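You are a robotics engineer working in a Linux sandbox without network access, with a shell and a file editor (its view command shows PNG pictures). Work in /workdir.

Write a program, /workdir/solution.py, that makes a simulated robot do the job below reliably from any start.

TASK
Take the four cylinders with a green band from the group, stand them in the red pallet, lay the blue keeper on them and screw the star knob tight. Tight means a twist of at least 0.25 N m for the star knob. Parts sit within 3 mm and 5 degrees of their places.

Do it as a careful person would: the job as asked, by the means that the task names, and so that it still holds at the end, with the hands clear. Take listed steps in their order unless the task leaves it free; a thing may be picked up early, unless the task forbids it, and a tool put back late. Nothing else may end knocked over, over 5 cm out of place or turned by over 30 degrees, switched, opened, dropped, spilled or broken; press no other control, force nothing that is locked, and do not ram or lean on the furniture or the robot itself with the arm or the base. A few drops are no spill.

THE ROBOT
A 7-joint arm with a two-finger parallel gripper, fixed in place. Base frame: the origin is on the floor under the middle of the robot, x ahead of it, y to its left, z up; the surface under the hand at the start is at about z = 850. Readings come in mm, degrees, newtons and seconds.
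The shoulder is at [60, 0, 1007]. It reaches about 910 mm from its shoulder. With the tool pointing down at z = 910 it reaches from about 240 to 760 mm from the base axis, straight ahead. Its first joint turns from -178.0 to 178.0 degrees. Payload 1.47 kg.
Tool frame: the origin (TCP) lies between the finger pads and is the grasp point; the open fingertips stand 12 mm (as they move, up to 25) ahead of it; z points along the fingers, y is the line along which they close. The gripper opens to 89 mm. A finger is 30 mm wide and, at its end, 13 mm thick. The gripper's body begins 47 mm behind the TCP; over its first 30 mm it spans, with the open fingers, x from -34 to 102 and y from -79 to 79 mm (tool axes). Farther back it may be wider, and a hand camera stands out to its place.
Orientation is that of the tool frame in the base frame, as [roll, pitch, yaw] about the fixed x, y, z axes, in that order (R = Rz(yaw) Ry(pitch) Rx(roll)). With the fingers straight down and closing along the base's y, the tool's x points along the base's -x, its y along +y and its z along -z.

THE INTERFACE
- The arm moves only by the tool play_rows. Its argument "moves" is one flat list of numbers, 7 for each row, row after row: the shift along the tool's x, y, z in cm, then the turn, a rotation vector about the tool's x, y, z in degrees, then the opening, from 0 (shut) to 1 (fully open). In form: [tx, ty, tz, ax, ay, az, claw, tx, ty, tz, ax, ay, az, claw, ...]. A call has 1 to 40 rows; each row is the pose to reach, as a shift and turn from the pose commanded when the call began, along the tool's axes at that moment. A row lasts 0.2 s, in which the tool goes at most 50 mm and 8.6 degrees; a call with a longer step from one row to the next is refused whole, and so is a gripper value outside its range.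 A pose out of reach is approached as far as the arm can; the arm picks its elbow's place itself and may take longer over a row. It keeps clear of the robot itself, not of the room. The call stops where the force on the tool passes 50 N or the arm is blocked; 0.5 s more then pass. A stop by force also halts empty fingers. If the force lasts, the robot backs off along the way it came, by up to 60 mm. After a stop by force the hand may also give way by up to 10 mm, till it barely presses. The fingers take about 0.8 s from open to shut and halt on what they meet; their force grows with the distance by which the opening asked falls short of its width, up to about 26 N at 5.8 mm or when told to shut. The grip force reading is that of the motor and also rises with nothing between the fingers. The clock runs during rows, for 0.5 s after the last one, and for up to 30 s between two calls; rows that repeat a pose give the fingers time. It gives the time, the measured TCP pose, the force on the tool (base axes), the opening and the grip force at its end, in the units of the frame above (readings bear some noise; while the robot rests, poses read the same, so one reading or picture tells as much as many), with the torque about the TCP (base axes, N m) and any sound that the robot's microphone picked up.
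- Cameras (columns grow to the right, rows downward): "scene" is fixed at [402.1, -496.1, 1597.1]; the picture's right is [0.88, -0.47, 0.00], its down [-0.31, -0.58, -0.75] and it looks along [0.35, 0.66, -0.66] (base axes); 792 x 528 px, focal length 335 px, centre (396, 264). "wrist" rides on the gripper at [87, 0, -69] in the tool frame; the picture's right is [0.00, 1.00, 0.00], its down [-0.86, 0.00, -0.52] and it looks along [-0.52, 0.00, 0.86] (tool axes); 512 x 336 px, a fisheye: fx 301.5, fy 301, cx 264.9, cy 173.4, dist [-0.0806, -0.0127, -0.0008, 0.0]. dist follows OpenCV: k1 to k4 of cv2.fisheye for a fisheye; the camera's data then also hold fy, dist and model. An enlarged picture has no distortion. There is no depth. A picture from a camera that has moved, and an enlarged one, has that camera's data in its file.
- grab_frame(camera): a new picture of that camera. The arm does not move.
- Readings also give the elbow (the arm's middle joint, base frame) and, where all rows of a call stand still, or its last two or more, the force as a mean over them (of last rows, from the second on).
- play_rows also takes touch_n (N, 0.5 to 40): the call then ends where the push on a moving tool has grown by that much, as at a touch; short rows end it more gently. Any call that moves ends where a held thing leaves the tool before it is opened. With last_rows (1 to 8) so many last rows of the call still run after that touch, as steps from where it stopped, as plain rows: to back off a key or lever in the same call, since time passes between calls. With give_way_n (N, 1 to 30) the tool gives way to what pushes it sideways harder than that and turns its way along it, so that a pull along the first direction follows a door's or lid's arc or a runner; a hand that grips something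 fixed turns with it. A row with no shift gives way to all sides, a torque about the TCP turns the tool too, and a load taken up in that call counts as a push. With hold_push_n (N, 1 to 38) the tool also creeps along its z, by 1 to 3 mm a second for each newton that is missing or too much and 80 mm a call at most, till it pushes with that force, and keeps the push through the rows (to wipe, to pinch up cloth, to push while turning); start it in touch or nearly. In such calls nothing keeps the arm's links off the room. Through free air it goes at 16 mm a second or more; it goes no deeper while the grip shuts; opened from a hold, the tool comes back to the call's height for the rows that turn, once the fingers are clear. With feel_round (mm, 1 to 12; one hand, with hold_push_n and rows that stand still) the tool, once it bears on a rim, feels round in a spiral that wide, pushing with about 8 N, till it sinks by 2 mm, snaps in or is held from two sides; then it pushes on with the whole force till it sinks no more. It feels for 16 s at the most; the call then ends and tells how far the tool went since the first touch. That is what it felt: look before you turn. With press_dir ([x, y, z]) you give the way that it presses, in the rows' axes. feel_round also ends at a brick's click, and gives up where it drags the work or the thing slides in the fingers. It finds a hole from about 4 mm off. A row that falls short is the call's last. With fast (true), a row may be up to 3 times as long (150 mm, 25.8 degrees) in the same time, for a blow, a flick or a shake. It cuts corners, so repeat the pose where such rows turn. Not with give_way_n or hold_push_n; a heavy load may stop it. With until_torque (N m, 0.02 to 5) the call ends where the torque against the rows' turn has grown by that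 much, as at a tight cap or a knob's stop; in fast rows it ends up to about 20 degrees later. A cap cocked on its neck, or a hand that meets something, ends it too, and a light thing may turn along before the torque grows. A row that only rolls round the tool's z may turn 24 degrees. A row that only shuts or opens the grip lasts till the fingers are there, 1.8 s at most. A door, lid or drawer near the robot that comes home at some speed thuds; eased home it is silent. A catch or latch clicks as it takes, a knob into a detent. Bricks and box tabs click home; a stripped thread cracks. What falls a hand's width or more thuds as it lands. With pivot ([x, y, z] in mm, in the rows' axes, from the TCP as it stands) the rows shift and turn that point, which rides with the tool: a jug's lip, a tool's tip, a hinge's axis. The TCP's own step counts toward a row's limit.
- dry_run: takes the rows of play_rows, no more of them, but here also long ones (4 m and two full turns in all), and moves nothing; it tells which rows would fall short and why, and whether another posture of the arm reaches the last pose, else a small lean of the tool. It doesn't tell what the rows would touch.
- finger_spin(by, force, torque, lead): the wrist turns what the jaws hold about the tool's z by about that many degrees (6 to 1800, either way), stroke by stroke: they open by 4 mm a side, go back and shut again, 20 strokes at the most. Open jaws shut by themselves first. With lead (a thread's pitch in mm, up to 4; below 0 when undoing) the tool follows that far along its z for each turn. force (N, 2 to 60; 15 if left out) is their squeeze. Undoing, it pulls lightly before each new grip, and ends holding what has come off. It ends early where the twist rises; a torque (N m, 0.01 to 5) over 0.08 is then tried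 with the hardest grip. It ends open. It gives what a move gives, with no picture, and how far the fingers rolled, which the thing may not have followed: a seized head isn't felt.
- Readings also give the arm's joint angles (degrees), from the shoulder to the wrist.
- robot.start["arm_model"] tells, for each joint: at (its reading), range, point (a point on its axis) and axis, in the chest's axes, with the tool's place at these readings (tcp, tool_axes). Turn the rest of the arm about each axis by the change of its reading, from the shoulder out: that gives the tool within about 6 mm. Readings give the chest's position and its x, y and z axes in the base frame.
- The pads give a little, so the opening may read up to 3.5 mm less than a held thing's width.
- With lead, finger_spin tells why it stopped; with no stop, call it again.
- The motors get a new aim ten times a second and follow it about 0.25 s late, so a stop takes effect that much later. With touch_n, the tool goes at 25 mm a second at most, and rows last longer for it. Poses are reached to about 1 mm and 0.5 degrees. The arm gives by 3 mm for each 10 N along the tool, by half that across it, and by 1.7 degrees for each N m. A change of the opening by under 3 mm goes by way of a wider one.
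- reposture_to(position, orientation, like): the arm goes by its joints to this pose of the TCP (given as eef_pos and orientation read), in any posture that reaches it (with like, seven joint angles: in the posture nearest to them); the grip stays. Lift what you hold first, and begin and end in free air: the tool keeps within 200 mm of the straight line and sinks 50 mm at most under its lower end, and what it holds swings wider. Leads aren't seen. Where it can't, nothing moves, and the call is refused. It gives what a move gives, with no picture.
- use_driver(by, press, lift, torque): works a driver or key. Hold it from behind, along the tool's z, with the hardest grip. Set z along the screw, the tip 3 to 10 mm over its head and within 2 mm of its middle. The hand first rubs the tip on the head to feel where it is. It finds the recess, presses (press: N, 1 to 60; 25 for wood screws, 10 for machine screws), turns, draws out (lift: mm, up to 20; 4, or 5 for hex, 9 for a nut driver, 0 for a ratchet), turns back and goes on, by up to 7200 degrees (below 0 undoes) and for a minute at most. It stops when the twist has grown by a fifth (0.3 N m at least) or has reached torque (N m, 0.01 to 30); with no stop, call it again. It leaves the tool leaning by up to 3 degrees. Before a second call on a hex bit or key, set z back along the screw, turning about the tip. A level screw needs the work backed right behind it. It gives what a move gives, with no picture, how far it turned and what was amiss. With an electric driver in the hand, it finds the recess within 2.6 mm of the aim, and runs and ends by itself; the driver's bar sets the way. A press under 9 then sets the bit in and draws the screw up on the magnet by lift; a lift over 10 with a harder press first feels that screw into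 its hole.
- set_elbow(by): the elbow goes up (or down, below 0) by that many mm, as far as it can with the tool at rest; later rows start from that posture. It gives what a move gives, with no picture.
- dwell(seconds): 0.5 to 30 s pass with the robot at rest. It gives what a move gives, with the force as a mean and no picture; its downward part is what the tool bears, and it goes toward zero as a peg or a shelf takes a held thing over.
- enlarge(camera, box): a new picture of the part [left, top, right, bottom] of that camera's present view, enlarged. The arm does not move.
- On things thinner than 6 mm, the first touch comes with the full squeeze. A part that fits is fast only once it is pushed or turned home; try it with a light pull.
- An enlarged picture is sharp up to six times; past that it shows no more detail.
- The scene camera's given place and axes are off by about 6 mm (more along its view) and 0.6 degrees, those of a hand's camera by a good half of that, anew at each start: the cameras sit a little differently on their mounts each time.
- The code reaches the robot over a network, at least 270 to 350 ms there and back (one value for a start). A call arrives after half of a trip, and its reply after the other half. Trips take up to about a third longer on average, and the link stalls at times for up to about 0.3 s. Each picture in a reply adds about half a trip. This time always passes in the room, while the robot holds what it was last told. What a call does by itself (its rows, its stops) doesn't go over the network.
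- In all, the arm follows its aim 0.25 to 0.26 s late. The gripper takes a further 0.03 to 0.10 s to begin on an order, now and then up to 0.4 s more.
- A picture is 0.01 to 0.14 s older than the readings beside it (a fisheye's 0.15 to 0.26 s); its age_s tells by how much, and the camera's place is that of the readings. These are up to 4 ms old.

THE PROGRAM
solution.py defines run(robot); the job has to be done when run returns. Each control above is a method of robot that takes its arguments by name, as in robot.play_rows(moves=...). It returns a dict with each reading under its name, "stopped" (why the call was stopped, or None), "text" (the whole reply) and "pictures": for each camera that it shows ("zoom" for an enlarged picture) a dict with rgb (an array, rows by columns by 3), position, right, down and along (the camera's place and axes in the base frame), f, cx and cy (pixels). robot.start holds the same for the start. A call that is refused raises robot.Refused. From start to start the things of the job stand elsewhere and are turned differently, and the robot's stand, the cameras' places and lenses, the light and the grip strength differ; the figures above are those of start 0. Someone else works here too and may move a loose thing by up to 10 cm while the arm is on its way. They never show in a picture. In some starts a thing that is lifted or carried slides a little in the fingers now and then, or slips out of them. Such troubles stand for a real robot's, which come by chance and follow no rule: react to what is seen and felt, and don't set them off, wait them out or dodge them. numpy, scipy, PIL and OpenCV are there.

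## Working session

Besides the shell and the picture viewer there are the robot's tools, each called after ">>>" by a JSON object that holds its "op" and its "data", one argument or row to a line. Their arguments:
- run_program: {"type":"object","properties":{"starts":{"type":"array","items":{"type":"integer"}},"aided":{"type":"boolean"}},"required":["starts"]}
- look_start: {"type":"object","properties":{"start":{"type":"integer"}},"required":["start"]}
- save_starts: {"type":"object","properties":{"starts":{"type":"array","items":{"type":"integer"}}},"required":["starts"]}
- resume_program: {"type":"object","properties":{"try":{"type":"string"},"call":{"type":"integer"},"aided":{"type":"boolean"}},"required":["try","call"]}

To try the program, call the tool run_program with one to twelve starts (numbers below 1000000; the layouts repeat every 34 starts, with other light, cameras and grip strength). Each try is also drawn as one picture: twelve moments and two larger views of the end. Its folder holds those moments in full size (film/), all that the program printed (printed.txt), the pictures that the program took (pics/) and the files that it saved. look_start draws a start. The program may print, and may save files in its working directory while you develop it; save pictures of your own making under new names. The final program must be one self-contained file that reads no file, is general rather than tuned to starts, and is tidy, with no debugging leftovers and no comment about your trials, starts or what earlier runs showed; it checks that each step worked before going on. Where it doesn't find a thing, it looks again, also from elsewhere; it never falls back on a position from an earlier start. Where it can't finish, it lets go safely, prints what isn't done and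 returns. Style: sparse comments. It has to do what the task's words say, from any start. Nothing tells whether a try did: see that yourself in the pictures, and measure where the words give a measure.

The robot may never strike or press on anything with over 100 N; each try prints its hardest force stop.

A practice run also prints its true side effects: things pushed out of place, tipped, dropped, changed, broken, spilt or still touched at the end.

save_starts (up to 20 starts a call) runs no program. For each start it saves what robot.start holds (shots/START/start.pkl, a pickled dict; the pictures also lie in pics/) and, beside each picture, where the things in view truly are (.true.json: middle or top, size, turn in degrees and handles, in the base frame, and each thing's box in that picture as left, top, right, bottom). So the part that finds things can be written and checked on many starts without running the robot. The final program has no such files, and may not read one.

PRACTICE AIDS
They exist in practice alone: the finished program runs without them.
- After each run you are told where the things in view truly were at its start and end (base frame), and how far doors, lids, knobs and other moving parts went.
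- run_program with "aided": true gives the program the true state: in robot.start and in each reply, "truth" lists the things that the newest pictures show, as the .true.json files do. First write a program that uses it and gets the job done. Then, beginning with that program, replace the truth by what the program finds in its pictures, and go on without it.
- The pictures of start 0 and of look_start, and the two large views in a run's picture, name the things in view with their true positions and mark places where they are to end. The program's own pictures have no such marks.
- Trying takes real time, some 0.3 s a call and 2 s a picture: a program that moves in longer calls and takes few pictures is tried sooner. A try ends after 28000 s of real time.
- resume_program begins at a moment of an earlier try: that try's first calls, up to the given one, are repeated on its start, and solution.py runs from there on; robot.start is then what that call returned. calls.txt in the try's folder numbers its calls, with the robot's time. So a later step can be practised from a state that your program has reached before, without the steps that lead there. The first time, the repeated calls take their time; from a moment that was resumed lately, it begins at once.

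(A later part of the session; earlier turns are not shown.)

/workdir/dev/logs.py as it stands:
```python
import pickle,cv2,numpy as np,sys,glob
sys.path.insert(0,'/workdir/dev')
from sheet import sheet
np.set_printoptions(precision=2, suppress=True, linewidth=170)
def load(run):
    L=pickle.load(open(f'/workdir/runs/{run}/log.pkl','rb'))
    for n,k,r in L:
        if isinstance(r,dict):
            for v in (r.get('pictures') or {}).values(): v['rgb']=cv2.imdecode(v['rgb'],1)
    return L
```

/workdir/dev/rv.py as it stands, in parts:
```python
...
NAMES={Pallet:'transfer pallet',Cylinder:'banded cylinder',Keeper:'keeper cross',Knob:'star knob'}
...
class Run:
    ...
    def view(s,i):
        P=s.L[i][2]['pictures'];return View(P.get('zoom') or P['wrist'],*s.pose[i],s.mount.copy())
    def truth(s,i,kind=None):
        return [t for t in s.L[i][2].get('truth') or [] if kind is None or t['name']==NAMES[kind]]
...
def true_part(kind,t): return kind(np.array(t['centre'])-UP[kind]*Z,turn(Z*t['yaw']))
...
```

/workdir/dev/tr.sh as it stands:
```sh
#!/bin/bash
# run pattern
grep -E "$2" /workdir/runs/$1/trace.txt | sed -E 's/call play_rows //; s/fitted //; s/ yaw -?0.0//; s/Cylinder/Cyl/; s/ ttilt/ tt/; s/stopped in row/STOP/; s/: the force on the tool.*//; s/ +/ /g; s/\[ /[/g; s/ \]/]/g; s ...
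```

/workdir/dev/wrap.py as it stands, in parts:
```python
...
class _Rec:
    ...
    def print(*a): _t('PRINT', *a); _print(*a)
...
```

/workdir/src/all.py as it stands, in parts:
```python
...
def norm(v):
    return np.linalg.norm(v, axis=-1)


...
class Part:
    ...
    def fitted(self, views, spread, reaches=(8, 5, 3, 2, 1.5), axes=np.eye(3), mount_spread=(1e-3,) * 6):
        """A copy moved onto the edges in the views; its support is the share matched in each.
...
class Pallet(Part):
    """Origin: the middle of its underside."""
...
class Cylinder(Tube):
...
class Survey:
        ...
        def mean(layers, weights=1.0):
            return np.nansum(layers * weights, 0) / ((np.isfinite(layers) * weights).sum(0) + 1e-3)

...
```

>>> {"op": "run_program", "data": {
  "starts": [36,38,41,42,44,45,46,47,49,51,52,53],
  "aided": true
}}

```text
start 36: the program ran to its end; ended at 941 s after 333 calls; force stops 0; side effects: none; picture: runs/027_start36/film.png
truly, at the start (base frame, mm): transfer pallet middle [133.0, 344.0, 936.0], turned 76.0 degrees; banded cylinder middle [337.0, 660.0, 909.0], turned 108.0 degrees; banded cylinder middle [401.0, 495.0, 909.0], turned -24.0 degrees; banded cylinder middle [332.0, 283.0, 909.0], turned 34.0 degrees; banded cylinder middle [408.0, 361.0, 909.0], turned 69.0 degrees; keeper cross middle [551.0, -24.0, 872.0], turned -145.0 degrees; star knob middle [354.0, 168.0, 865.0], turned 48.0 degrees; black cylinder middle [525.0, 408.0, 909.0], turned 66.0 degrees; black cylinder middle [523.0, 481.0, 909.0], turned 29.0 degrees; black cylinder middle [599.0, 407.0, 909.0], turned 103.0 degrees; black cylinder middle [520.0, 554.0, 909.0], turned -8.0 degrees; black cylinder middle [596.0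, 482.0, 909.0], turned 140.0 degrees; keeper tray middle [550.0, 120.0, 857.0], turned -62.0 degrees; black cylinder middle [519.0, 630.0, 909.0], turned -45.0 degrees
truly, at the end (base frame, mm): transfer pallet middle [133.0, 344.0, 936.0], turned 76.0 degrees; banded cylinder middle [166.0, 289.0, 921.0], turned 128.0 degrees; banded cylinder middle [79.0, 313.0, 921.0], turned 86.0 degrees; banded cylinder middle [101.0, 398.0, 921.0], turned 144.0 degrees; banded cylinder middle [188.0, 376.0, 921.0], turned 19.0 degrees; keeper cross middle [133.0, 344.0, 988.0], turned -14.0 degrees; star knob middle [133.0, 344.0, 1023.0], turned 84.0 degrees
Done: four cylinders and the keeper are on the pallet, and the knob is tight.

start 38: the program ran to its end; ended at 988 s after 364 calls; force stops 0; side effects: none; picture: runs/027_start38/film.png
truly, at the start (base frame, mm): transfer pallet middle [264.0, 272.0, 936.0], turned 138.0 degrees; banded cylinder middle [443.0, 509.0, 909.0], turned -70.0 degrees; banded cylinder middle [499.0, 293.0, 909.0], turned 99.0 degrees; banded cylinder middle [399.0, 366.0, 909.0], turned -48.0 degrees; banded cylinder middle [277.0, 523.0, 909.0], turned -47.0 degrees; keeper cross middle [492.0, 41.0, 874.0], turned -57.0 degrees; star knob middle [634.0, 221.0, 865.0], turned -112.0 degrees; keeper tray middle [510.0, 11.0, 857.0], turned -57.0 degrees; black cylinder middle [560.0, 372.0, 909.0], turned 66.0 degrees; black cylinder middle [634.0, 372.0, 909.0], turned 103.0 degrees; black cylinder middle [559.0, 446.0, 909.0], turned 29.0 degrees
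truly, at the end (base frame, mm): transfer pallet middle [264.0, 272.0, 936.0], turned 138.0 degrees; banded cylinder middle [268.0, 209.0, 921.0], turned 21.0 degrees; banded cylinder middle [259.0, 336.0, 921.0], turned 109.0 degrees; banded cylinder middle [327.0, 276.0, 921.0], turned -68.0 degrees; banded cylinder middle [200.0, 269.0, 921.0], turned 33.0 degrees; keeper cross middle [264.0, 272.0, 988.0], turned -42.0 degrees; star knob middle [264.0, 272.0, 1023.0], turned -71.0 degrees
Setback: the banded cylinder is no longer where it was.
Done: four cylinders and the keeper are on the pallet, and the knob is tight.

start 41: the program ran to its end; ended at 842 s after 301 calls; force stops 0; side effects: none; picture: runs/027_start41/film.png
truly, at the start (base frame, mm): transfer pallet middle [207.0, 319.0, 936.0], turned 112.0 degrees; banded cylinder middle [379.0, 664.0, 909.0], turned -28.0 degrees; banded cylinder middle [345.0, 527.0, 909.0], turned -24.0 degrees; banded cylinder middle [434.0, 438.0, 909.0], turned 26.0 degrees; banded cylinder middle [258.0, 645.0, 909.0], turned -167.0 degrees; keeper cross middle [590.0, 336.0, 872.0], turned 76.0 degrees; star knob middle [466.0, 136.0, 865.0], turned 71.0 degrees; keeper tray middle [511.0, 237.0, 857.0], turned -48.0 degrees
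truly, at the end (base frame, mm): transfer pallet middle [207.0, 319.0, 936.0], turned 112.0 degrees; banded cylinder middle [183.0, 261.0, 921.0], turned 35.0 degrees; banded cylinder middle [345.0, 527.0, 909.0], turned -24.0 degrees; banded cylinder middle [266.0, 294.0, 921.0], turned -13.0 degrees; banded cylinder middle [149.0, 343.0, 921.0], turned 58.0 degrees; keeper cross middle [207.0, 319.0, 988.0], turned 112.0 degrees; star knob middle [207.0, 319.0, 1023.0], turned 121.0 degrees
Done: four cylinders and the keeper are on the pallet, and the knob is tight.

start 42: the program ran to its end; ended at 934 s after 334 calls; force stops 0; side effects: none; picture: runs/027_start42/film.png
truly, at the start (base frame, mm): transfer pallet middle [299.0, 201.0, 936.0], turned 67.0 degrees; banded cylinder middle [269.0, 483.0, 909.0], turned 21.0 degrees; banded cylinder middle [342.0, 424.0, 909.0], turned -49.0 degrees; banded cylinder middle [449.0, 336.0, 909.0], turned -77.0 degrees; banded cylinder middle [454.0, 536.0, 909.0], turned 7.0 degrees; keeper cross middle [501.0, 60.0, 874.0], turned -33.0 degrees; star knob middle [643.0, 92.0, 865.0], turned 68.0 degrees; keeper tray middle [530.0, 41.0, 857.0], turned -33.0 degrees
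truly, at the end (base frame, mm): transfer pallet middle [299.0, 201.0, 936.0], turned 67.0 degrees; banded cylinder middle [323.0, 142.0, 921.0], turned -169.0 degrees; banded cylinder middle [357.0, 225.0, 921.0], turned -139.0 degrees; banded cylinder middle [275.0, 259.0, 921.0], turned -47.0 degrees; banded cylinder middle [240.0, 177.0, 921.0], turned 27.0 degrees; keeper cross middle [299.0, 202.0, 988.0], turned -23.0 degrees; star knob middle [299.0, 201.0, 1023.0], turned -136.0 degrees
Done: four cylinders and the keeper are on the pallet, and the knob is tight.

start 44: the program ran to its end; ended at 922 s after 329 calls; force stops 0; side effects: none; picture: runs/027_start44/film.png
truly, at the start (base frame, mm): transfer pallet middle [211.0, 271.0, 936.0], turned 24.0 degrees; banded cylinder middle [417.0, 525.0, 909.0], turned -156.0 degrees; banded cylinder middle [462.0, 323.0, 909.0], turned 25.0 degrees; banded cylinder middle [325.0, 570.0, 909.0], turned -120.0 degrees; banded cylinder middle [399.0, 393.0, 909.0], turned -112.0 degrees; keeper cross middle [569.0, -19.0, 872.0], turned -141.0 degrees; star knob middle [648.0, 144.0, 869.0], turned 0.0 degrees; keeper tray middle [580.0, 117.0, 857.0], turned -54.0 degrees; black cylinder middle [525.0, 407.0, 909.0], turned 66.0 degrees
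truly, at the end (base frame, mm): transfer pallet middle [211.0, 271.0, 936.0], turned 24.0 degrees; banded cylinder middle [187.0, 211.0, 921.0], turned -165.0 degrees; banded cylinder middle [234.0, 330.0, 921.0], turned -16.0 degrees; banded cylinder middle [152.0, 294.0, 921.0], turned -60.0 degrees; banded cylinder middle [271.0, 248.0, 921.0], turned 148.0 degrees; keeper cross middle [211.0, 271.0, 988.0], turned -66.0 degrees; star knob middle [211.0, 271.0, 1023.0], turned -177.0 degrees
Done: four cylinders and the keeper are on the pallet, and the knob is tight.

start 45: the program ran to its end; ended at 1060 s after 405 calls; force stops 0; side effects: none; picture: runs/027_start45/film.png
truly, at the start (base frame, mm): transfer pallet middle [286.0, 281.0, 936.0], turned -57.0 degrees; banded cylinder middle [294.0, 567.0, 909.0], turned 48.0 degrees; banded cylinder middle [255.0, 480.0, 909.0], turned -144.0 degrees; banded cylinder middle [396.0, 411.0, 909.0], turned -94.0 degrees; banded cylinder middle [450.0, 343.0, 909.0], turned 150.0 degrees; keeper cross middle [381.0, 46.0, 872.0], turned -79.0 degrees; star knob middle [617.0, 316.0, 865.0], turned -45.0 degrees; keeper tray middle [504.0, 105.0, 857.0], turned -42.0 degrees; black cylinder middle [525.0, 407.0, 909.0], turned 66.0 degrees
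truly, at the end (base frame, mm): transfer pallet middle [252.0, 233.0, 936.0], turned -58.0 degrees; banded cylinder middle [238.0, 171.0, 921.0], turned -83.0 degrees; banded cylinder middle [266.0, 295.0, 921.0], turned -103.0 degrees; banded cylinder middle [189.0, 247.0, 921.0], turned 76.0 degrees; banded cylinder middle [313.0, 217.0, 921.0], turned 39.0 degrees; keeper cross middle [251.0, 233.0, 988.0], turned -58.0 degrees; star knob middle [252.0, 233.0, 1023.0], turned 112.0 degrees
Setback: the views of the pallet do not agree.
Setback: the knob did not get tight (the arm was blocked (forearm on the robot's body); the commanded pose is now the measured one).
Done: four cylinders and the keeper are on the pallet, and the knob is tight.

start 46: the program ran to its end; ended at 932 s after 337 calls; force stops 0; side effects: none; picture: runs/027_start46/film.png
truly, at the start (base frame, mm): transfer pallet middle [200.0, 393.0, 936.0], turned 150.0 degrees; banded cylinder middle [313.0, 656.0, 909.0], turned -150.0 degrees; banded cylinder middle [633.0, 370.0, 909.0], turned 140.0 degrees; banded cylinder middle [444.0, 365.0, 909.0], turned 22.0 degrees; banded cylinder middle [248.0, 598.0, 909.0], turned -130.0 degrees; keeper cross middle [364.0, 208.0, 872.0], turned 41.0 degrees; star knob middle [567.0, 155.0, 869.0], turned 44.0 degrees
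truly, at the end (base frame, mm): transfer pallet middle [200.0, 393.0, 936.0], turned 150.0 degrees; banded cylinder middle [216.0, 330.0, 921.0], turned -158.0 degrees; banded cylinder middle [262.0, 409.0, 921.0], turned 0.0 degrees; banded cylinder middle [139.0, 375.0, 921.0], turned -128.0 degrees; banded cylinder middle [184.0, 454.0, 921.0], turned -47.0 degrees; keeper cross middle [200.0, 392.0, 988.0], turned 150.0 degrees; star knob middle [200.0, 393.0, 1023.0], turned 73.0 degrees
Done: four cylinders and the keeper are on the pallet, and the knob is tight.

start 47: the program ran to its end; ended at 1262 s after 506 calls; force stops 0; side effects: none; picture: runs/027_start47/film.png
truly, at the start (base frame, mm): transfer pallet middle [373.0, 291.0, 936.0], turned -168.0 degrees; banded cylinder middle [636.0, 489.0, 909.0], turned 95.0 degrees; banded cylinder middle [625.0, 89.0, 909.0], turned 76.0 degrees; banded cylinder middle [545.0, 268.0, 909.0], turned 61.0 degrees; banded cylinder middle [636.0, 262.0, 909.0], turned 91.0 degrees; keeper cross middle [349.0, -25.0, 874.0], turned -121.0 degrees; star knob middle [574.0, -8.0, 865.0], turned 153.0 degrees
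truly, at the end (base frame, mm): transfer pallet middle [373.0, 291.0, 936.0], turned -168.0 degrees; banded cylinder middle [337.0, 238.0, 921.0], turned 136.0 degrees; banded cylinder middle [319.0, 325.0, 921.0], turned 176.0 degrees; banded cylinder middle [426.0, 255.0, 921.0], turned 61.0 degrees; banded cylinder middle [407.0, 344.0, 921.0], turned -150.0 degrees; keeper cross middle [373.0, 291.0, 988.0], turned -168.0 degrees; star knob middle [373.0, 291.0, 1023.0], turned -76.0 degrees
Setback: the banded cylinder is no longer where it was.
Setback: the banded cylinder does not go into its place.
Done: four cylinders and the keeper are on the pallet, and the knob is tight.

start 49: the program ran to its end; ended at 1007 s after 384 calls; force stops 0; side effects: none; picture: runs/027_start49/film.png
truly, at the start (base frame, mm): transfer pallet middle [337.0, 327.0, 936.0], turned 119.0 degrees; banded cylinder middle [403.0, 578.0, 909.0], turned -93.0 degrees; banded cylinder middle [444.0, 477.0, 909.0], turned -53.0 degrees; banded cylinder middle [501.0, 441.0, 909.0], turned 133.0 degrees; banded cylinder middle [576.0, 367.0, 909.0], turned 121.0 degrees; keeper cross middle [669.0, 86.0, 872.0], turned -74.0 degrees; star knob middle [684.0, 294.0, 865.0], turned -169.0 degrees; keeper tray middle [517.0, 111.0, 857.0], turned -38.0 degrees
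truly, at the end (base frame, mm): transfer pallet middle [337.0, 327.0, 936.0], turned 119.0 degrees; banded cylinder middle [320.0, 266.0, 921.0], turned -143.0 degrees; banded cylinder middle [354.0, 388.0, 921.0], turned 26.0 degrees; banded cylinder middle [397.0, 310.0, 921.0], turned 13.0 degrees; banded cylinder middle [275.0, 344.0, 921.0], turned -114.0 degrees; keeper cross middle [336.0, 328.0, 988.0], turned -61.0 degrees; star knob middle [337.0, 327.0, 1023.0], turned -126.0 degrees
Setback: the arm was stopped while carrying the banded cylinder.
Done: four cylinders and the keeper are on the pallet, and the knob is tight.

start 51: the program ran to its end; ended at 900 s after 340 calls; force stops 0; side effects: none; picture: runs/027_start51/film.png
truly, at the start (base frame, mm): transfer pallet middle [253.0, 321.0, 936.0], turned 141.0 degrees; banded cylinder middle [164.0, 516.0, 909.0], turned 72.0 degrees; banded cylinder middle [542.0, 321.0, 909.0], turned 69.0 degrees; banded cylinder middle [368.0, 446.0, 909.0], turned -71.0 degrees; banded cylinder middle [358.0, 642.0, 909.0], turned 104.0 degrees; keeper cross middle [409.0, 145.0, 874.0], turned -5.0 degrees; star knob middle [529.0, -45.0, 865.0], turned -15.0 degrees; black cylinder middle [490.0, 443.0, 909.0], turned 66.0 degrees; black cylinder middle [488.0, 517.0, 909.0], turned 29.0 degrees; black cylinder middle [564.0, 443.0, 909.0], turned 103.0 degrees; black cylinder middle [484.0, 590.0, 909.0], turned -8.0 degrees; black cylinder middle [560.0, 517.0, 909.0], turned 140.0 degrees; black cylinder middle [484.0, 666.0, 909.0], turned -45.0 degrees; keeper tray middle [456.0, 177.0, 857.0], turned -43.0 degrees
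truly, at the end (base frame, mm): transfer pallet middle [253.0, 321.0, 936.0], turned 141.0 degrees; banded cylinder middle [247.0, 383.0, 921.0], turned 22.0 degrees; banded cylinder middle [190.0, 314.0, 921.0], turned -102.0 degrees; banded cylinder middle [316.0, 328.0, 921.0], turned -151.0 degrees; banded cylinder middle [260.0, 257.0, 921.0], turned 94.0 degrees; keeper cross middle [254.0, 321.0, 988.0], turned 51.0 degrees; star knob middle [253.0, 321.0, 1023.0], turned -176.0 degrees
Done: four cylinders and the keeper are on the pallet, and the knob is tight.

start 52: the program ran to its end; ended at 926 s after 335 calls; force stops 0; side effects: none; picture: runs/027_start52/film.png
truly, at the start (base frame, mm): transfer pallet middle [268.0, 325.0, 936.0], turned -62.0 degrees; banded cylinder middle [312.0, 615.0, 909.0], turned 61.0 degrees; banded cylinder middle [449.0, 420.0, 909.0], turned 136.0 degrees; banded cylinder middle [533.0, 356.0, 909.0], turned -105.0 degrees; banded cylinder middle [420.0, 546.0, 909.0], turned 33.0 degrees; keeper cross middle [477.0, 157.0, 873.0], turned 65.0 degrees; star knob middle [592.0, 294.0, 865.0], turned -56.0 degrees; black cylinder middle [594.0, 481.0, 909.0], turned 29.0 degrees; black cylinder middle [596.0, 408.0, 909.0], turned 66.0 degrees; black cylinder middle [590.0, 554.0, 909.0], turned -8.0 degrees; black cylinder middle [590.0, 630.0, 909.0], turned -45.0 degrees
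truly, at the end (base frame, mm): transfer pallet middle [268.0, 325.0, 936.0], turned -62.0 degrees; banded cylinder middle [249.0, 264.0, 921.0], turned 149.0 degrees; banded cylinder middle [286.0, 385.0, 921.0], turned -174.0 degrees; banded cylinder middle [328.0, 307.0, 921.0], turned -145.0 degrees; banded cylinder middle [207.0, 344.0, 921.0], turned 83.0 degrees; keeper cross middle [267.0, 325.0, 988.0], turned 27.0 degrees; star knob middle [268.0, 325.0, 1023.0], turned 123.0 degrees
Done: four cylinders and the keeper are on the pallet, and the knob is tight.

start 53: the program ran to its end; ended at 880 s after 323 calls; force stops 0; side effects: none; picture: runs/027_start53/film.png
truly, at the start (base frame, mm): transfer pallet middle [196.0, 323.0, 936.0], turned -65.0 degrees; banded cylinder middle [367.0, 620.0, 909.0], turned -102.0 degrees; banded cylinder middle [419.0, 307.0, 909.0], turned -56.0 degrees; banded cylinder middle [298.0, 472.0, 909.0], turned -64.0 degrees; banded cylinder middle [399.0, 460.0, 909.0], turned 118.0 degrees; keeper cross middle [499.0, 113.0, 873.0], turned -114.0 degrees; star knob middle [568.0, -21.0, 869.0], turned -101.0 degrees; keeper tray middle [488.0, 37.0, 857.0], turned -19.0 degrees
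truly, at the end (base frame, mm): transfer pallet middle [196.0, 323.0, 936.0], turned -65.0 degrees; banded cylinder middle [174.0, 264.0, 921.0], turned -82.0 degrees; banded cylinder middle [419.0, 307.0, 909.0], turned -56.0 degrees; banded cylinder middle [255.0, 301.0, 921.0], turned -104.0 degrees; banded cylinder middle [136.0, 345.0, 921.0], turned -162.0 degrees; keeper cross middle [195.0, 323.0, 988.0], turned -66.0 degrees; star knob middle [196.0, 323.0, 1023.0], turned 122.0 degrees
Done: four cylinders and the keeper are on the pallet, and the knob is tight.
```

```bash
cd /workdir && for s in 41 53; do echo $s; dev/tr.sh 027_start$s 'sits Cyl' | cut -c1-110; done; echo 47;  dev/tr.sh 027_start47 '.' | grep -B16 -m1 "does not go" | cut -c1-130
```

```text
41
#31 sits Cyl [233. 384.2 921.] tilt 0.1 sup [0.01 0.47 0.04] err [-112. -142.8 12.] tt 0
#87 sits Cyl [230.6 378.7 918.8] tilt 0.5 sup [0.04 0.47 0.07] err [-35.4 84.7 -2.2] tt 0
#87 sits Cyl [266. 295.3 922.2] tilt 1.0 sup [0.55 0.47 0.65] err [0. 1.3 1.2] tt 0
#137 sits Cyl [231.7 378. 921.] tilt 0.5 sup [0.01 0.47 0.04] err [82.7 35. -0.] tt 0
#137 sits Cyl [147.6 343.5 918.7] tilt 0.8 sup [0.51 0.4 0.33] err [-1.4 0.5 -2.3] tt 0
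#137 sits Cyl [266.7 294.5 921.7] tilt 0.5 sup [0.51 0.43 0.7] err [0.7 0.5 0.7] tt 0
#184 sits Cyl [231.8 378.2 921.] tilt 0.3 sup [0.03 0.47 0.03] err [82.8 35.2 -0.] tt 0
#184 sits Cyl [147.2 344.5 918.2] tilt 1.6 sup [0.52 0.2 0.27] err [-1.8 1.5 -2.8] tt 0
#184 sits Cyl [182.2 261.3 920.5] tilt 0.7 sup [0.64 0.4 0.74] err [-0.8 0.3 -0.5] tt 0
#184 sits Cyl [266.3 294.7 921.2] tilt 0.6 sup [0.58 0.33 0.62] err [0.3 0.7 0.2] tt 0
53
#29 sits Cyl [215.7 383. 921.8] tilt 0.3 sup [0.04 0.5 0.07] err [-82.3 -89. 12.8] tt 0
#86 sits Cyl [218.5 383.5 921.4] tilt 0.3 sup [0.03 0.5 0.08] err [-36.5 82.5 0.4] tt 0
#86 sits Cyl [256. 302.2 922.7] tilt 0.4 sup [0.67 0.53 0.71] err [1. 1.2 1.7] tt 0
#133 sits Cyl [218.6 383.4 925.5] tilt 0.4 sup [0.04 0.47 0.05] err [82.6 38.4 4.5] tt 0
#133 sits Cyl [137.2 345.1 922.9] tilt 0.9 sup [0.58 0.57 0.37] err [1.2 0.1 1.9] tt 0
#133 sits Cyl [255.9 301.5 922.2] tilt 0.4 sup [0.59 0.47 0.65] err [0.9 0.5 1.2] tt 0
#215 sits Cyl [218. 383.8 923.2] tilt 0.6 sup [0.03 0.47 0.05] err [82. 38.8 2.2] tt 0
#215 sits Cyl [135.8 345.8 920.8] tilt 1.3 sup [0.56 0.47 0.27] err [-0.2 0.8 -0.2] tt 0
#215 sits Cyl [173.6 264.7 921.5] tilt 0.7 sup [0.7 0.6 0.66] err [-0.4 0.7 0.5] tt 0
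#215 sits Cyl [255.3 302.3 921.1] tilt 0.5 sup [0.61 0.47 0.67] err [0.3 1.3 0.1] tt 0
47
#265 t=582 p=[334.7 234.1 966.7] F=[-0.4,-0.8,-5.6] T=[0.02,0.04,0.02] o=46.5 STOP 13
#266 examine Cyl [336.2 234.8 933.4] tilt 1.2 sup [0.31] err [-0.8 -2.2 -3.6] tt 7
#266 examine Cyl [336.3 235. 924.8] tilt 0.6 sup [0.57] err [-0.7 -2. -12.2] tt 7
#266 take_on [-23. 0.5 35.2] axis [0.6 -35.9 0.] open 46.5
#268 examine Cyl [336.7 235.7 944.4] tilt 0.6 sup [0.63] err [-0.3 -1.3 -5.6] tt 7
#268 take_on [-18.8 0.6 29.6] axis [0.5 -34.8 0.] open 46.5
#268 insert Pallet [373.4 290.7 849.9] tilt 0.0 sup [0.24] err [0.4 -0.3 -0.1] yaw -0.1 tt 0
#270 t=591 p=[336.7 237.7 967.5] F=[1.9,-1.3,-4.2] T=[-0.06,-0.02,0.0] o=46.5 STOP 12
#271 examine Cyl [338.2 238.5 934.4] tilt 0.5 sup [0.77] err [-0.8 -1.5 -3.6] tt 7
#271 take_on [-17.9 0.5 27.9] axis [1.2 -35.4 0.] open 46.5
#273 examine Cyl [338.8 238.6 946.7] tilt 1.3 sup [0.67] err [-0.2 -2.4 -1.3] tt 7
#273 take_on [-16.6 0.5 26.2] axis [1.1 -35.6 0.] open 46.5
#273 insert Pallet [373.7 290.4 849.9] tilt 0.0 sup [0.23] err [0.7 -0.6 -0.1] yaw -0.1 tt 0
#277 t=602 p=[336.8 235.3 966.9] F=[-1.4,0.6,-2.6] T=[0.03,0.05,0.0] o=46.5 STOP 9
#278 examine Cyl [338.5 236.5 937.5] tilt 0.8 sup [0.7] err [-0.5 -1.5 -0.5] tt 7
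#278 take_on [-15.7 0.5 24.9] axis [0.1 -35.7 0.] open 46.5
#279 PRINT Setback: the banded cylinder does not go into its place.
```

```bash
cd /workdir && dev/tr.sh 027_start45 'calibrate|PRINT|identify Pal' | head -5 | cut -c1-140; grep finger_spin runs/027_start45/trace.txt | sed -E 's/F=.*o=[0-9.]+//' | tr -d ' ' | cut -c1-170; cat runs/027_*/trace.txt | grep "sits Cyl" | python -c "
import sys,re,numpy as np
T=[];F=[]
for l in sys.stdin:
    s=np.array(re.search(r'sup \[(.*?)\]',l).group(1).split(),float);e=re.search(r'err \[(.*?)\]',l)
    ok=e and np.linalg.norm(np.array(e.group(1).split(),float))<8
    (T if ok else F).append(np.sort(s))
T=np.array(T);F=np.array(F);print(len(T),len(F))
for n,A in (('true',T),('false',F)): print(n,np.percentile(A,[0,5,50,95,100],axis=0).round(2).T.tolist(), np.percentile(A.mean(1),[0,5,50,95,100]).round(2))"
```

```text
#29 identify Pallet [283.9 281.2 850.1] tilt 0.0 sup [0.95 0.98 0.87] err [-2.1 0.2 0.1] yaw -0.6 tt 0
#38 calibrate Pallet [286.1 279.7 850.1] tilt 0.0 sup [0.92 0.95 0.88 0.03 0.01 0.01 0.] err [34.1 46.7 0.1] yaw 0.3 tt 0
#38 PRINT Setback: the views of the pallet do not agree.
#61 identify Pallet [249.2 232.4 850.1] tilt 0.0 sup [0.94 0.96 0.99] err [-2.8 -0.6 0.1] yaw -0.4 tt 0
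#70 calibrate Pallet [251.7 233.2 850.1] tilt 0.0 sup [0.94 0.97 0.99 0.92 0.95 0.83 0.91] err [-0.3 0.2 0.1] yaw -0.1 tt 0
#342callfinger_spint=845p=[251.6232.61049.9](720.0,[87.6,-41.0,-26.8,134.2,-16.6,83.3,-70.8])
#343callfinger_spint=892p=[251.9232.41048.3](720.0,[31.4,-37.4,13.5,135.6,9.3,80.1,82.0])
#347callfinger_spint=922p=[251.7232.1047.6]thearmwasblocked(forearmontherobot'sb(450.0,[-1.7,-48.5,35.4,134.7,25.8,86.5,153.9])
#381callfinger_spint=1007p=[251.9232.41044.5]thetwistatthewristrosetothetorqueask(254.0,[29.0,-36.7,15.9,135.2,9.5,80.6,103.5])
#382callfinger_spint=1019p=[251.5232.51043.9]thetwistatthewristrosetothetorqueask(0.0,[27.5,-37.0,17.0,135.3,10.3,80.7,106.5])
118 27
true [[0.2, 0.27, 0.47, 0.66, 0.77], [0.27, 0.51, 0.65, 0.76, 0.79], [0.51, 0.6, 0.74, 0.83, 0.88]] [0.33 0.48 0.62 0.73 0.81]
false [[0.01, 0.01, 0.03, 0.05, 0.08], [0.03, 0.03, 0.05, 0.1, 0.1], [0.37, 0.37, 0.4, 0.49, 0.5]] [0.14 0.14 0.16 0.2  0.2 ]
```

```bash
cd /workdir && dev/tr.sh 027_start47 '.' | awk -F'[# ]' '$2>=225 && $2<=258 || $2>=279 && $2<=292' | grep -v sits | cut -c1-125; grep -h choose_grasp runs/02[567]_*/trace.txt | awk '{print int($NF/5+.5)*5}' | sort -n | uniq -c | tr '\n' ';'
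```

```text
#228 t=503 p=[636.5 488.2 938.5] F=[-0.2,-0.6,-0.7] T=[0.03,0.04,-0.02] o=68.7 
#228 take_on [-13.8 -0.1 26.] axis [0.2 -30.1 0.] open 68.7
#231 examine Cyl [636.7 488.9 934.2] tilt 1.1 sup [0.59] err [0.7 -0.1 0.2] tt 0
#231 take_on [-13.8 -0. 26.] axis [1. -30.8 0.] open 46.5
#231 route to [337. 236. 1001.] z 965..1002 len 542 twist -21
#232 t=534 p=[337.2 236.9 977.2] F=[0.2,0.0,-5.5] T=[0.02,-0.02,-0.02] o=46.5 
#233 examine Cyl [337.6 236.4 949.7] tilt 4.5 sup [0.73] err [-1.4 -0.6 2.7] tt 1
#233 take_on [-14.2 0.2 23.5] axis [0.7 -35. 0.] open 46.5
#233 insert Pallet [372.8 290.5 849.9] tilt 0.0 sup [0.35] err [-0.2 -0.5 -0.1] tt 0
#236 t=540 p=[337.5 235.9 967.8] F=[-0.7,0.9,-4.1] T=[0.07,0.0,0.01] o=46.5 STOP 6
#237 examine Cyl [339. 237.6 940.5] tilt 0.3 sup [0.83] err [-1. -1.4 2.5] tt 5
#237 take_on [-14. 0.3 23.5] axis [0.4 -35.2 0.] open 46.5
#239 examine Cyl [338.9 237.1 944.3] tilt 0.6 sup [0.8] err [-0.1 -0.9 2.3] tt 4
#239 take_on [-13.8 0.4 23.5] axis [0.4 -35.2 0.] open 46.5
#239 insert Pallet [373. 290.8 849.9] tilt 0.0 sup [0.23] err [0. -0.2 -0.1] tt 0
#242 t=549 p=[336.5 234.9 967.4] F=[-1.2,-1.5,-2.5] T=[-0.07,0.0,-0.07] o=46.5 STOP 6
#243 examine Cyl [337.9 235.8 940.9] tilt 1.4 sup [0.41] err [-1.1 -2.2 2.9] tt 5
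#243 examine Cyl [338. 236.1 932.1] tilt 1.0 sup [0.31] err [-1. -1.9 -5.9] tt 5
#243 examine Cyl [338.5 236.7 940.1] tilt 0.9 sup [0.67] err [-0.5 -1.3 2.1] tt 5
#243 take_on [-13.8 0.5 23.8] axis [0.4 -34.5 0.] open 46.5
#245 examine Cyl [338.7 237. 944.4] tilt 0.1 sup [0.77] err [-0.3 -2. 3.4] tt 5
#245 take_on [-14.1 0.6 23.2] axis [0.3 -35.2 0.] open 46.5
#245 insert Pallet [373.2 289.9 849.9] tilt 0.0 sup [0.22] err [0.2 -1. -0.1] yaw -0.1 tt 0
#247 t=556 p=[339.1 234.8 968.5] F=[-0.3,-0.2,-2.0] T=[-0.03,-0.03,0.0] o=46.5 STOP 7
#248 examine Cyl [340.5 235.8 941.5] tilt 0.2 sup [0.77] err [0.5 -2.2 2.5] tt 5
#248 take_on [-14.3 0.6 23.] axis [0. -35.5 0.] open 46.5
#250 examine Cyl [340.7 235.8 943.3] tilt 0.5 sup [0.77] err [-0.3 -2.2 2.3] tt 5
#250 take_on [-14. 0.7 23.] axis [-0. -35.7 0.] open 46.5
#250 insert Pallet [373.3 290.1 849.9] tilt 0.0 sup [0.21] err [0.3 -0.9 -0.1] yaw -0.1 tt 0
#254 t=566 p=[334.8 234.8 967.8] F=[1.9,-1.1,-3.4] T=[-0.13,-0.02,0.01] o=46.5 STOP 7
#255 examine Cyl [336.1 235.6 941.1] tilt 0.4 sup [0.39] err [-0.9 -2.4 3.1] tt 6
#255 examine Cyl [335.8 235.2 933.2] tilt 1.3 sup [0.31] err [-1.2 -2.8 -4.8] tt 6
#255 examine Cyl [336.3 236.1 940.9] tilt 0.9 sup [0.73] err [-0.7 -1.9 2.9] tt 6
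#255 take_on [-14.1 0.6 23.] axis [0.1 -34.6 0.] open 46.5
#257 examine Cyl [335.7 237.5 943.8] tilt 0.8 sup [0.7] err [-0.3 -1.5 3.8] tt 6
#257 take_on [-14. 0.7 22.9] axis [0.4 -35.2 0.] open 46.5
#257 insert Pallet [373.2 290.1 849.9] tilt 0.0 sup [0.31] err [0.2 -0.9 -0.1] yaw 0.1 tt 0
#279 PRINT Setback: the banded cylinder does not go into its place.
#281 examine Cyl [339.6 236.5 966.1] tilt 1.1 sup [0.8] err [-0.4 -1.5 2.1] tt 6
#281 take_on [-14.6 0.5 23.3] axis [0.1 -35.5 0.] open 46.5
#281 route to [566. 284. 971.] z 963..1000 len 380 twist -12
#283 t=629 p=[566. 283.8 962.5] F=[0.0,-1.1,-6.4] T=[-0.02,0.0,0.05] o=46.5 
#284 examine Cyl [568.9 285.5 936.] tilt 2.7 sup [0.43] err [-0.1 0.5 2.] tt 6
#284 examine Cyl [568.4 285. 922.2] tilt 6.3 sup [0.37] err [-0.6 -0. -11.8] tt 6
#284 examine Cyl [563.1 280.5 913.7] tilt 3.6 sup [0.33] err [-5.9 -4.5 -20.3] tt 6
#284 examine Cyl [568.6 285.3 933.3] tilt 5.4 sup [0.59] err [-0.4 0.3 -0.7] tt 6
#284 take_on [-14.5 0.4 25.5] axis [0.4 -30.1 0.] open 46.5
#286 t=636 p=[566.1 283.5 938.7] F=[0.3,0.5,-4.7] T=[-0.02,0.07,0.02] o=46.5 STOP 20
    106 0;      7 5;      4 10;      7 15;     10 25;     14 30;
```

```bash
cd /workdir/dev && cat > t7.py <<'EOF'
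from rv import *
import glob,sys,os
class Band(Cylinder):
    def edges(self, eye): return super().edges(eye)[:1]
rows=[]
for d in sorted(glob.glob('../runs/027_*')):
    r=Run(os.path.basename(d))
    for m in re.finditer(r'#(\d+) (?:identify|fitted review) Pallet \[(.*?)\].*sup \[(.*?)\]',r.trace):
        k=int(m.group(1))
        if np.median(np.array(m.group(3).split(),float))<.33: continue
        vs=[r.view(i) for i in (k-4,k-2,k)]
        T={tuple(t['centre']):t for i in (k-4,k-2,k) for t in r.truth(i)}.values()
        P=[t for t in T if t['name']==NAMES[Pallet]]
        if not P: continue
        pal=true_part(Pallet,P[0]); kp=any(t['name']==NAMES[Keeper] and t['centre'][2]>950 for t in T)
        for p in Pallet.POCKETS:
            s=pal.t+pal.R@p+71*Z
            tr=any(t['name']==NAMES[Cylinder] and norm(s-t['centre'])<5 for t in T)
            try: b=Band(s).fitted(vs,(3,3,5,1.5,1.5,3))
            except Exception as e: print('exc',e); continue
            c=Cylinder(s).fitted(vs,(3,3,5,1.5,1.5,3))
            rows.append((tr,kp,b.support.sum(),norm(b.t-s),np.median(c.support),c.support.mean()))
rows=np.array(rows)
for tr in (0,1):
    for kp in (0,1):
        A=rows[(rows[:,0]==tr)&(rows[:,1]==kp)]
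        if len(A): print(tr,kp,len(A),np.percentile(A[:,2:],[0,2,50,98,100],axis=0).round(2).T.tolist())
EOF
python t7.py
```

```text
0 0 134 [[0.0, 0.0, 0.0, 0.0, 0.0], [0.0, 0.0, 0.0, 0.0, 0.0], [0.03, 0.03, 0.07, 0.21, 0.3], [0.04, 0.05, 0.13, 0.21, 0.22]]
0 1 4 [[0.0, 0.0, 0.0, 0.0, 0.0], [0.0, 0.0, 0.0, 0.0, 0.0], [0.08, 0.08, 0.1, 0.1, 0.1], [0.06, 0.06, 0.07, 0.08, 0.08]]
1 0 118 [[0.53, 0.56, 1.83, 2.75, 2.87], [0.24, 0.42, 1.74, 3.84, 4.36], [0.4, 0.47, 0.65, 0.77, 0.79], [0.39, 0.45, 0.61, 0.75, 0.77]]
1 1 96 [[0.0, 0.0, 1.11, 1.97, 1.97], [0.0, 0.0, 1.42, 3.59, 4.23], [0.12, 0.13, 0.33, 0.5, 0.52], [0.14, 0.19, 0.31, 0.47, 0.53]]
```

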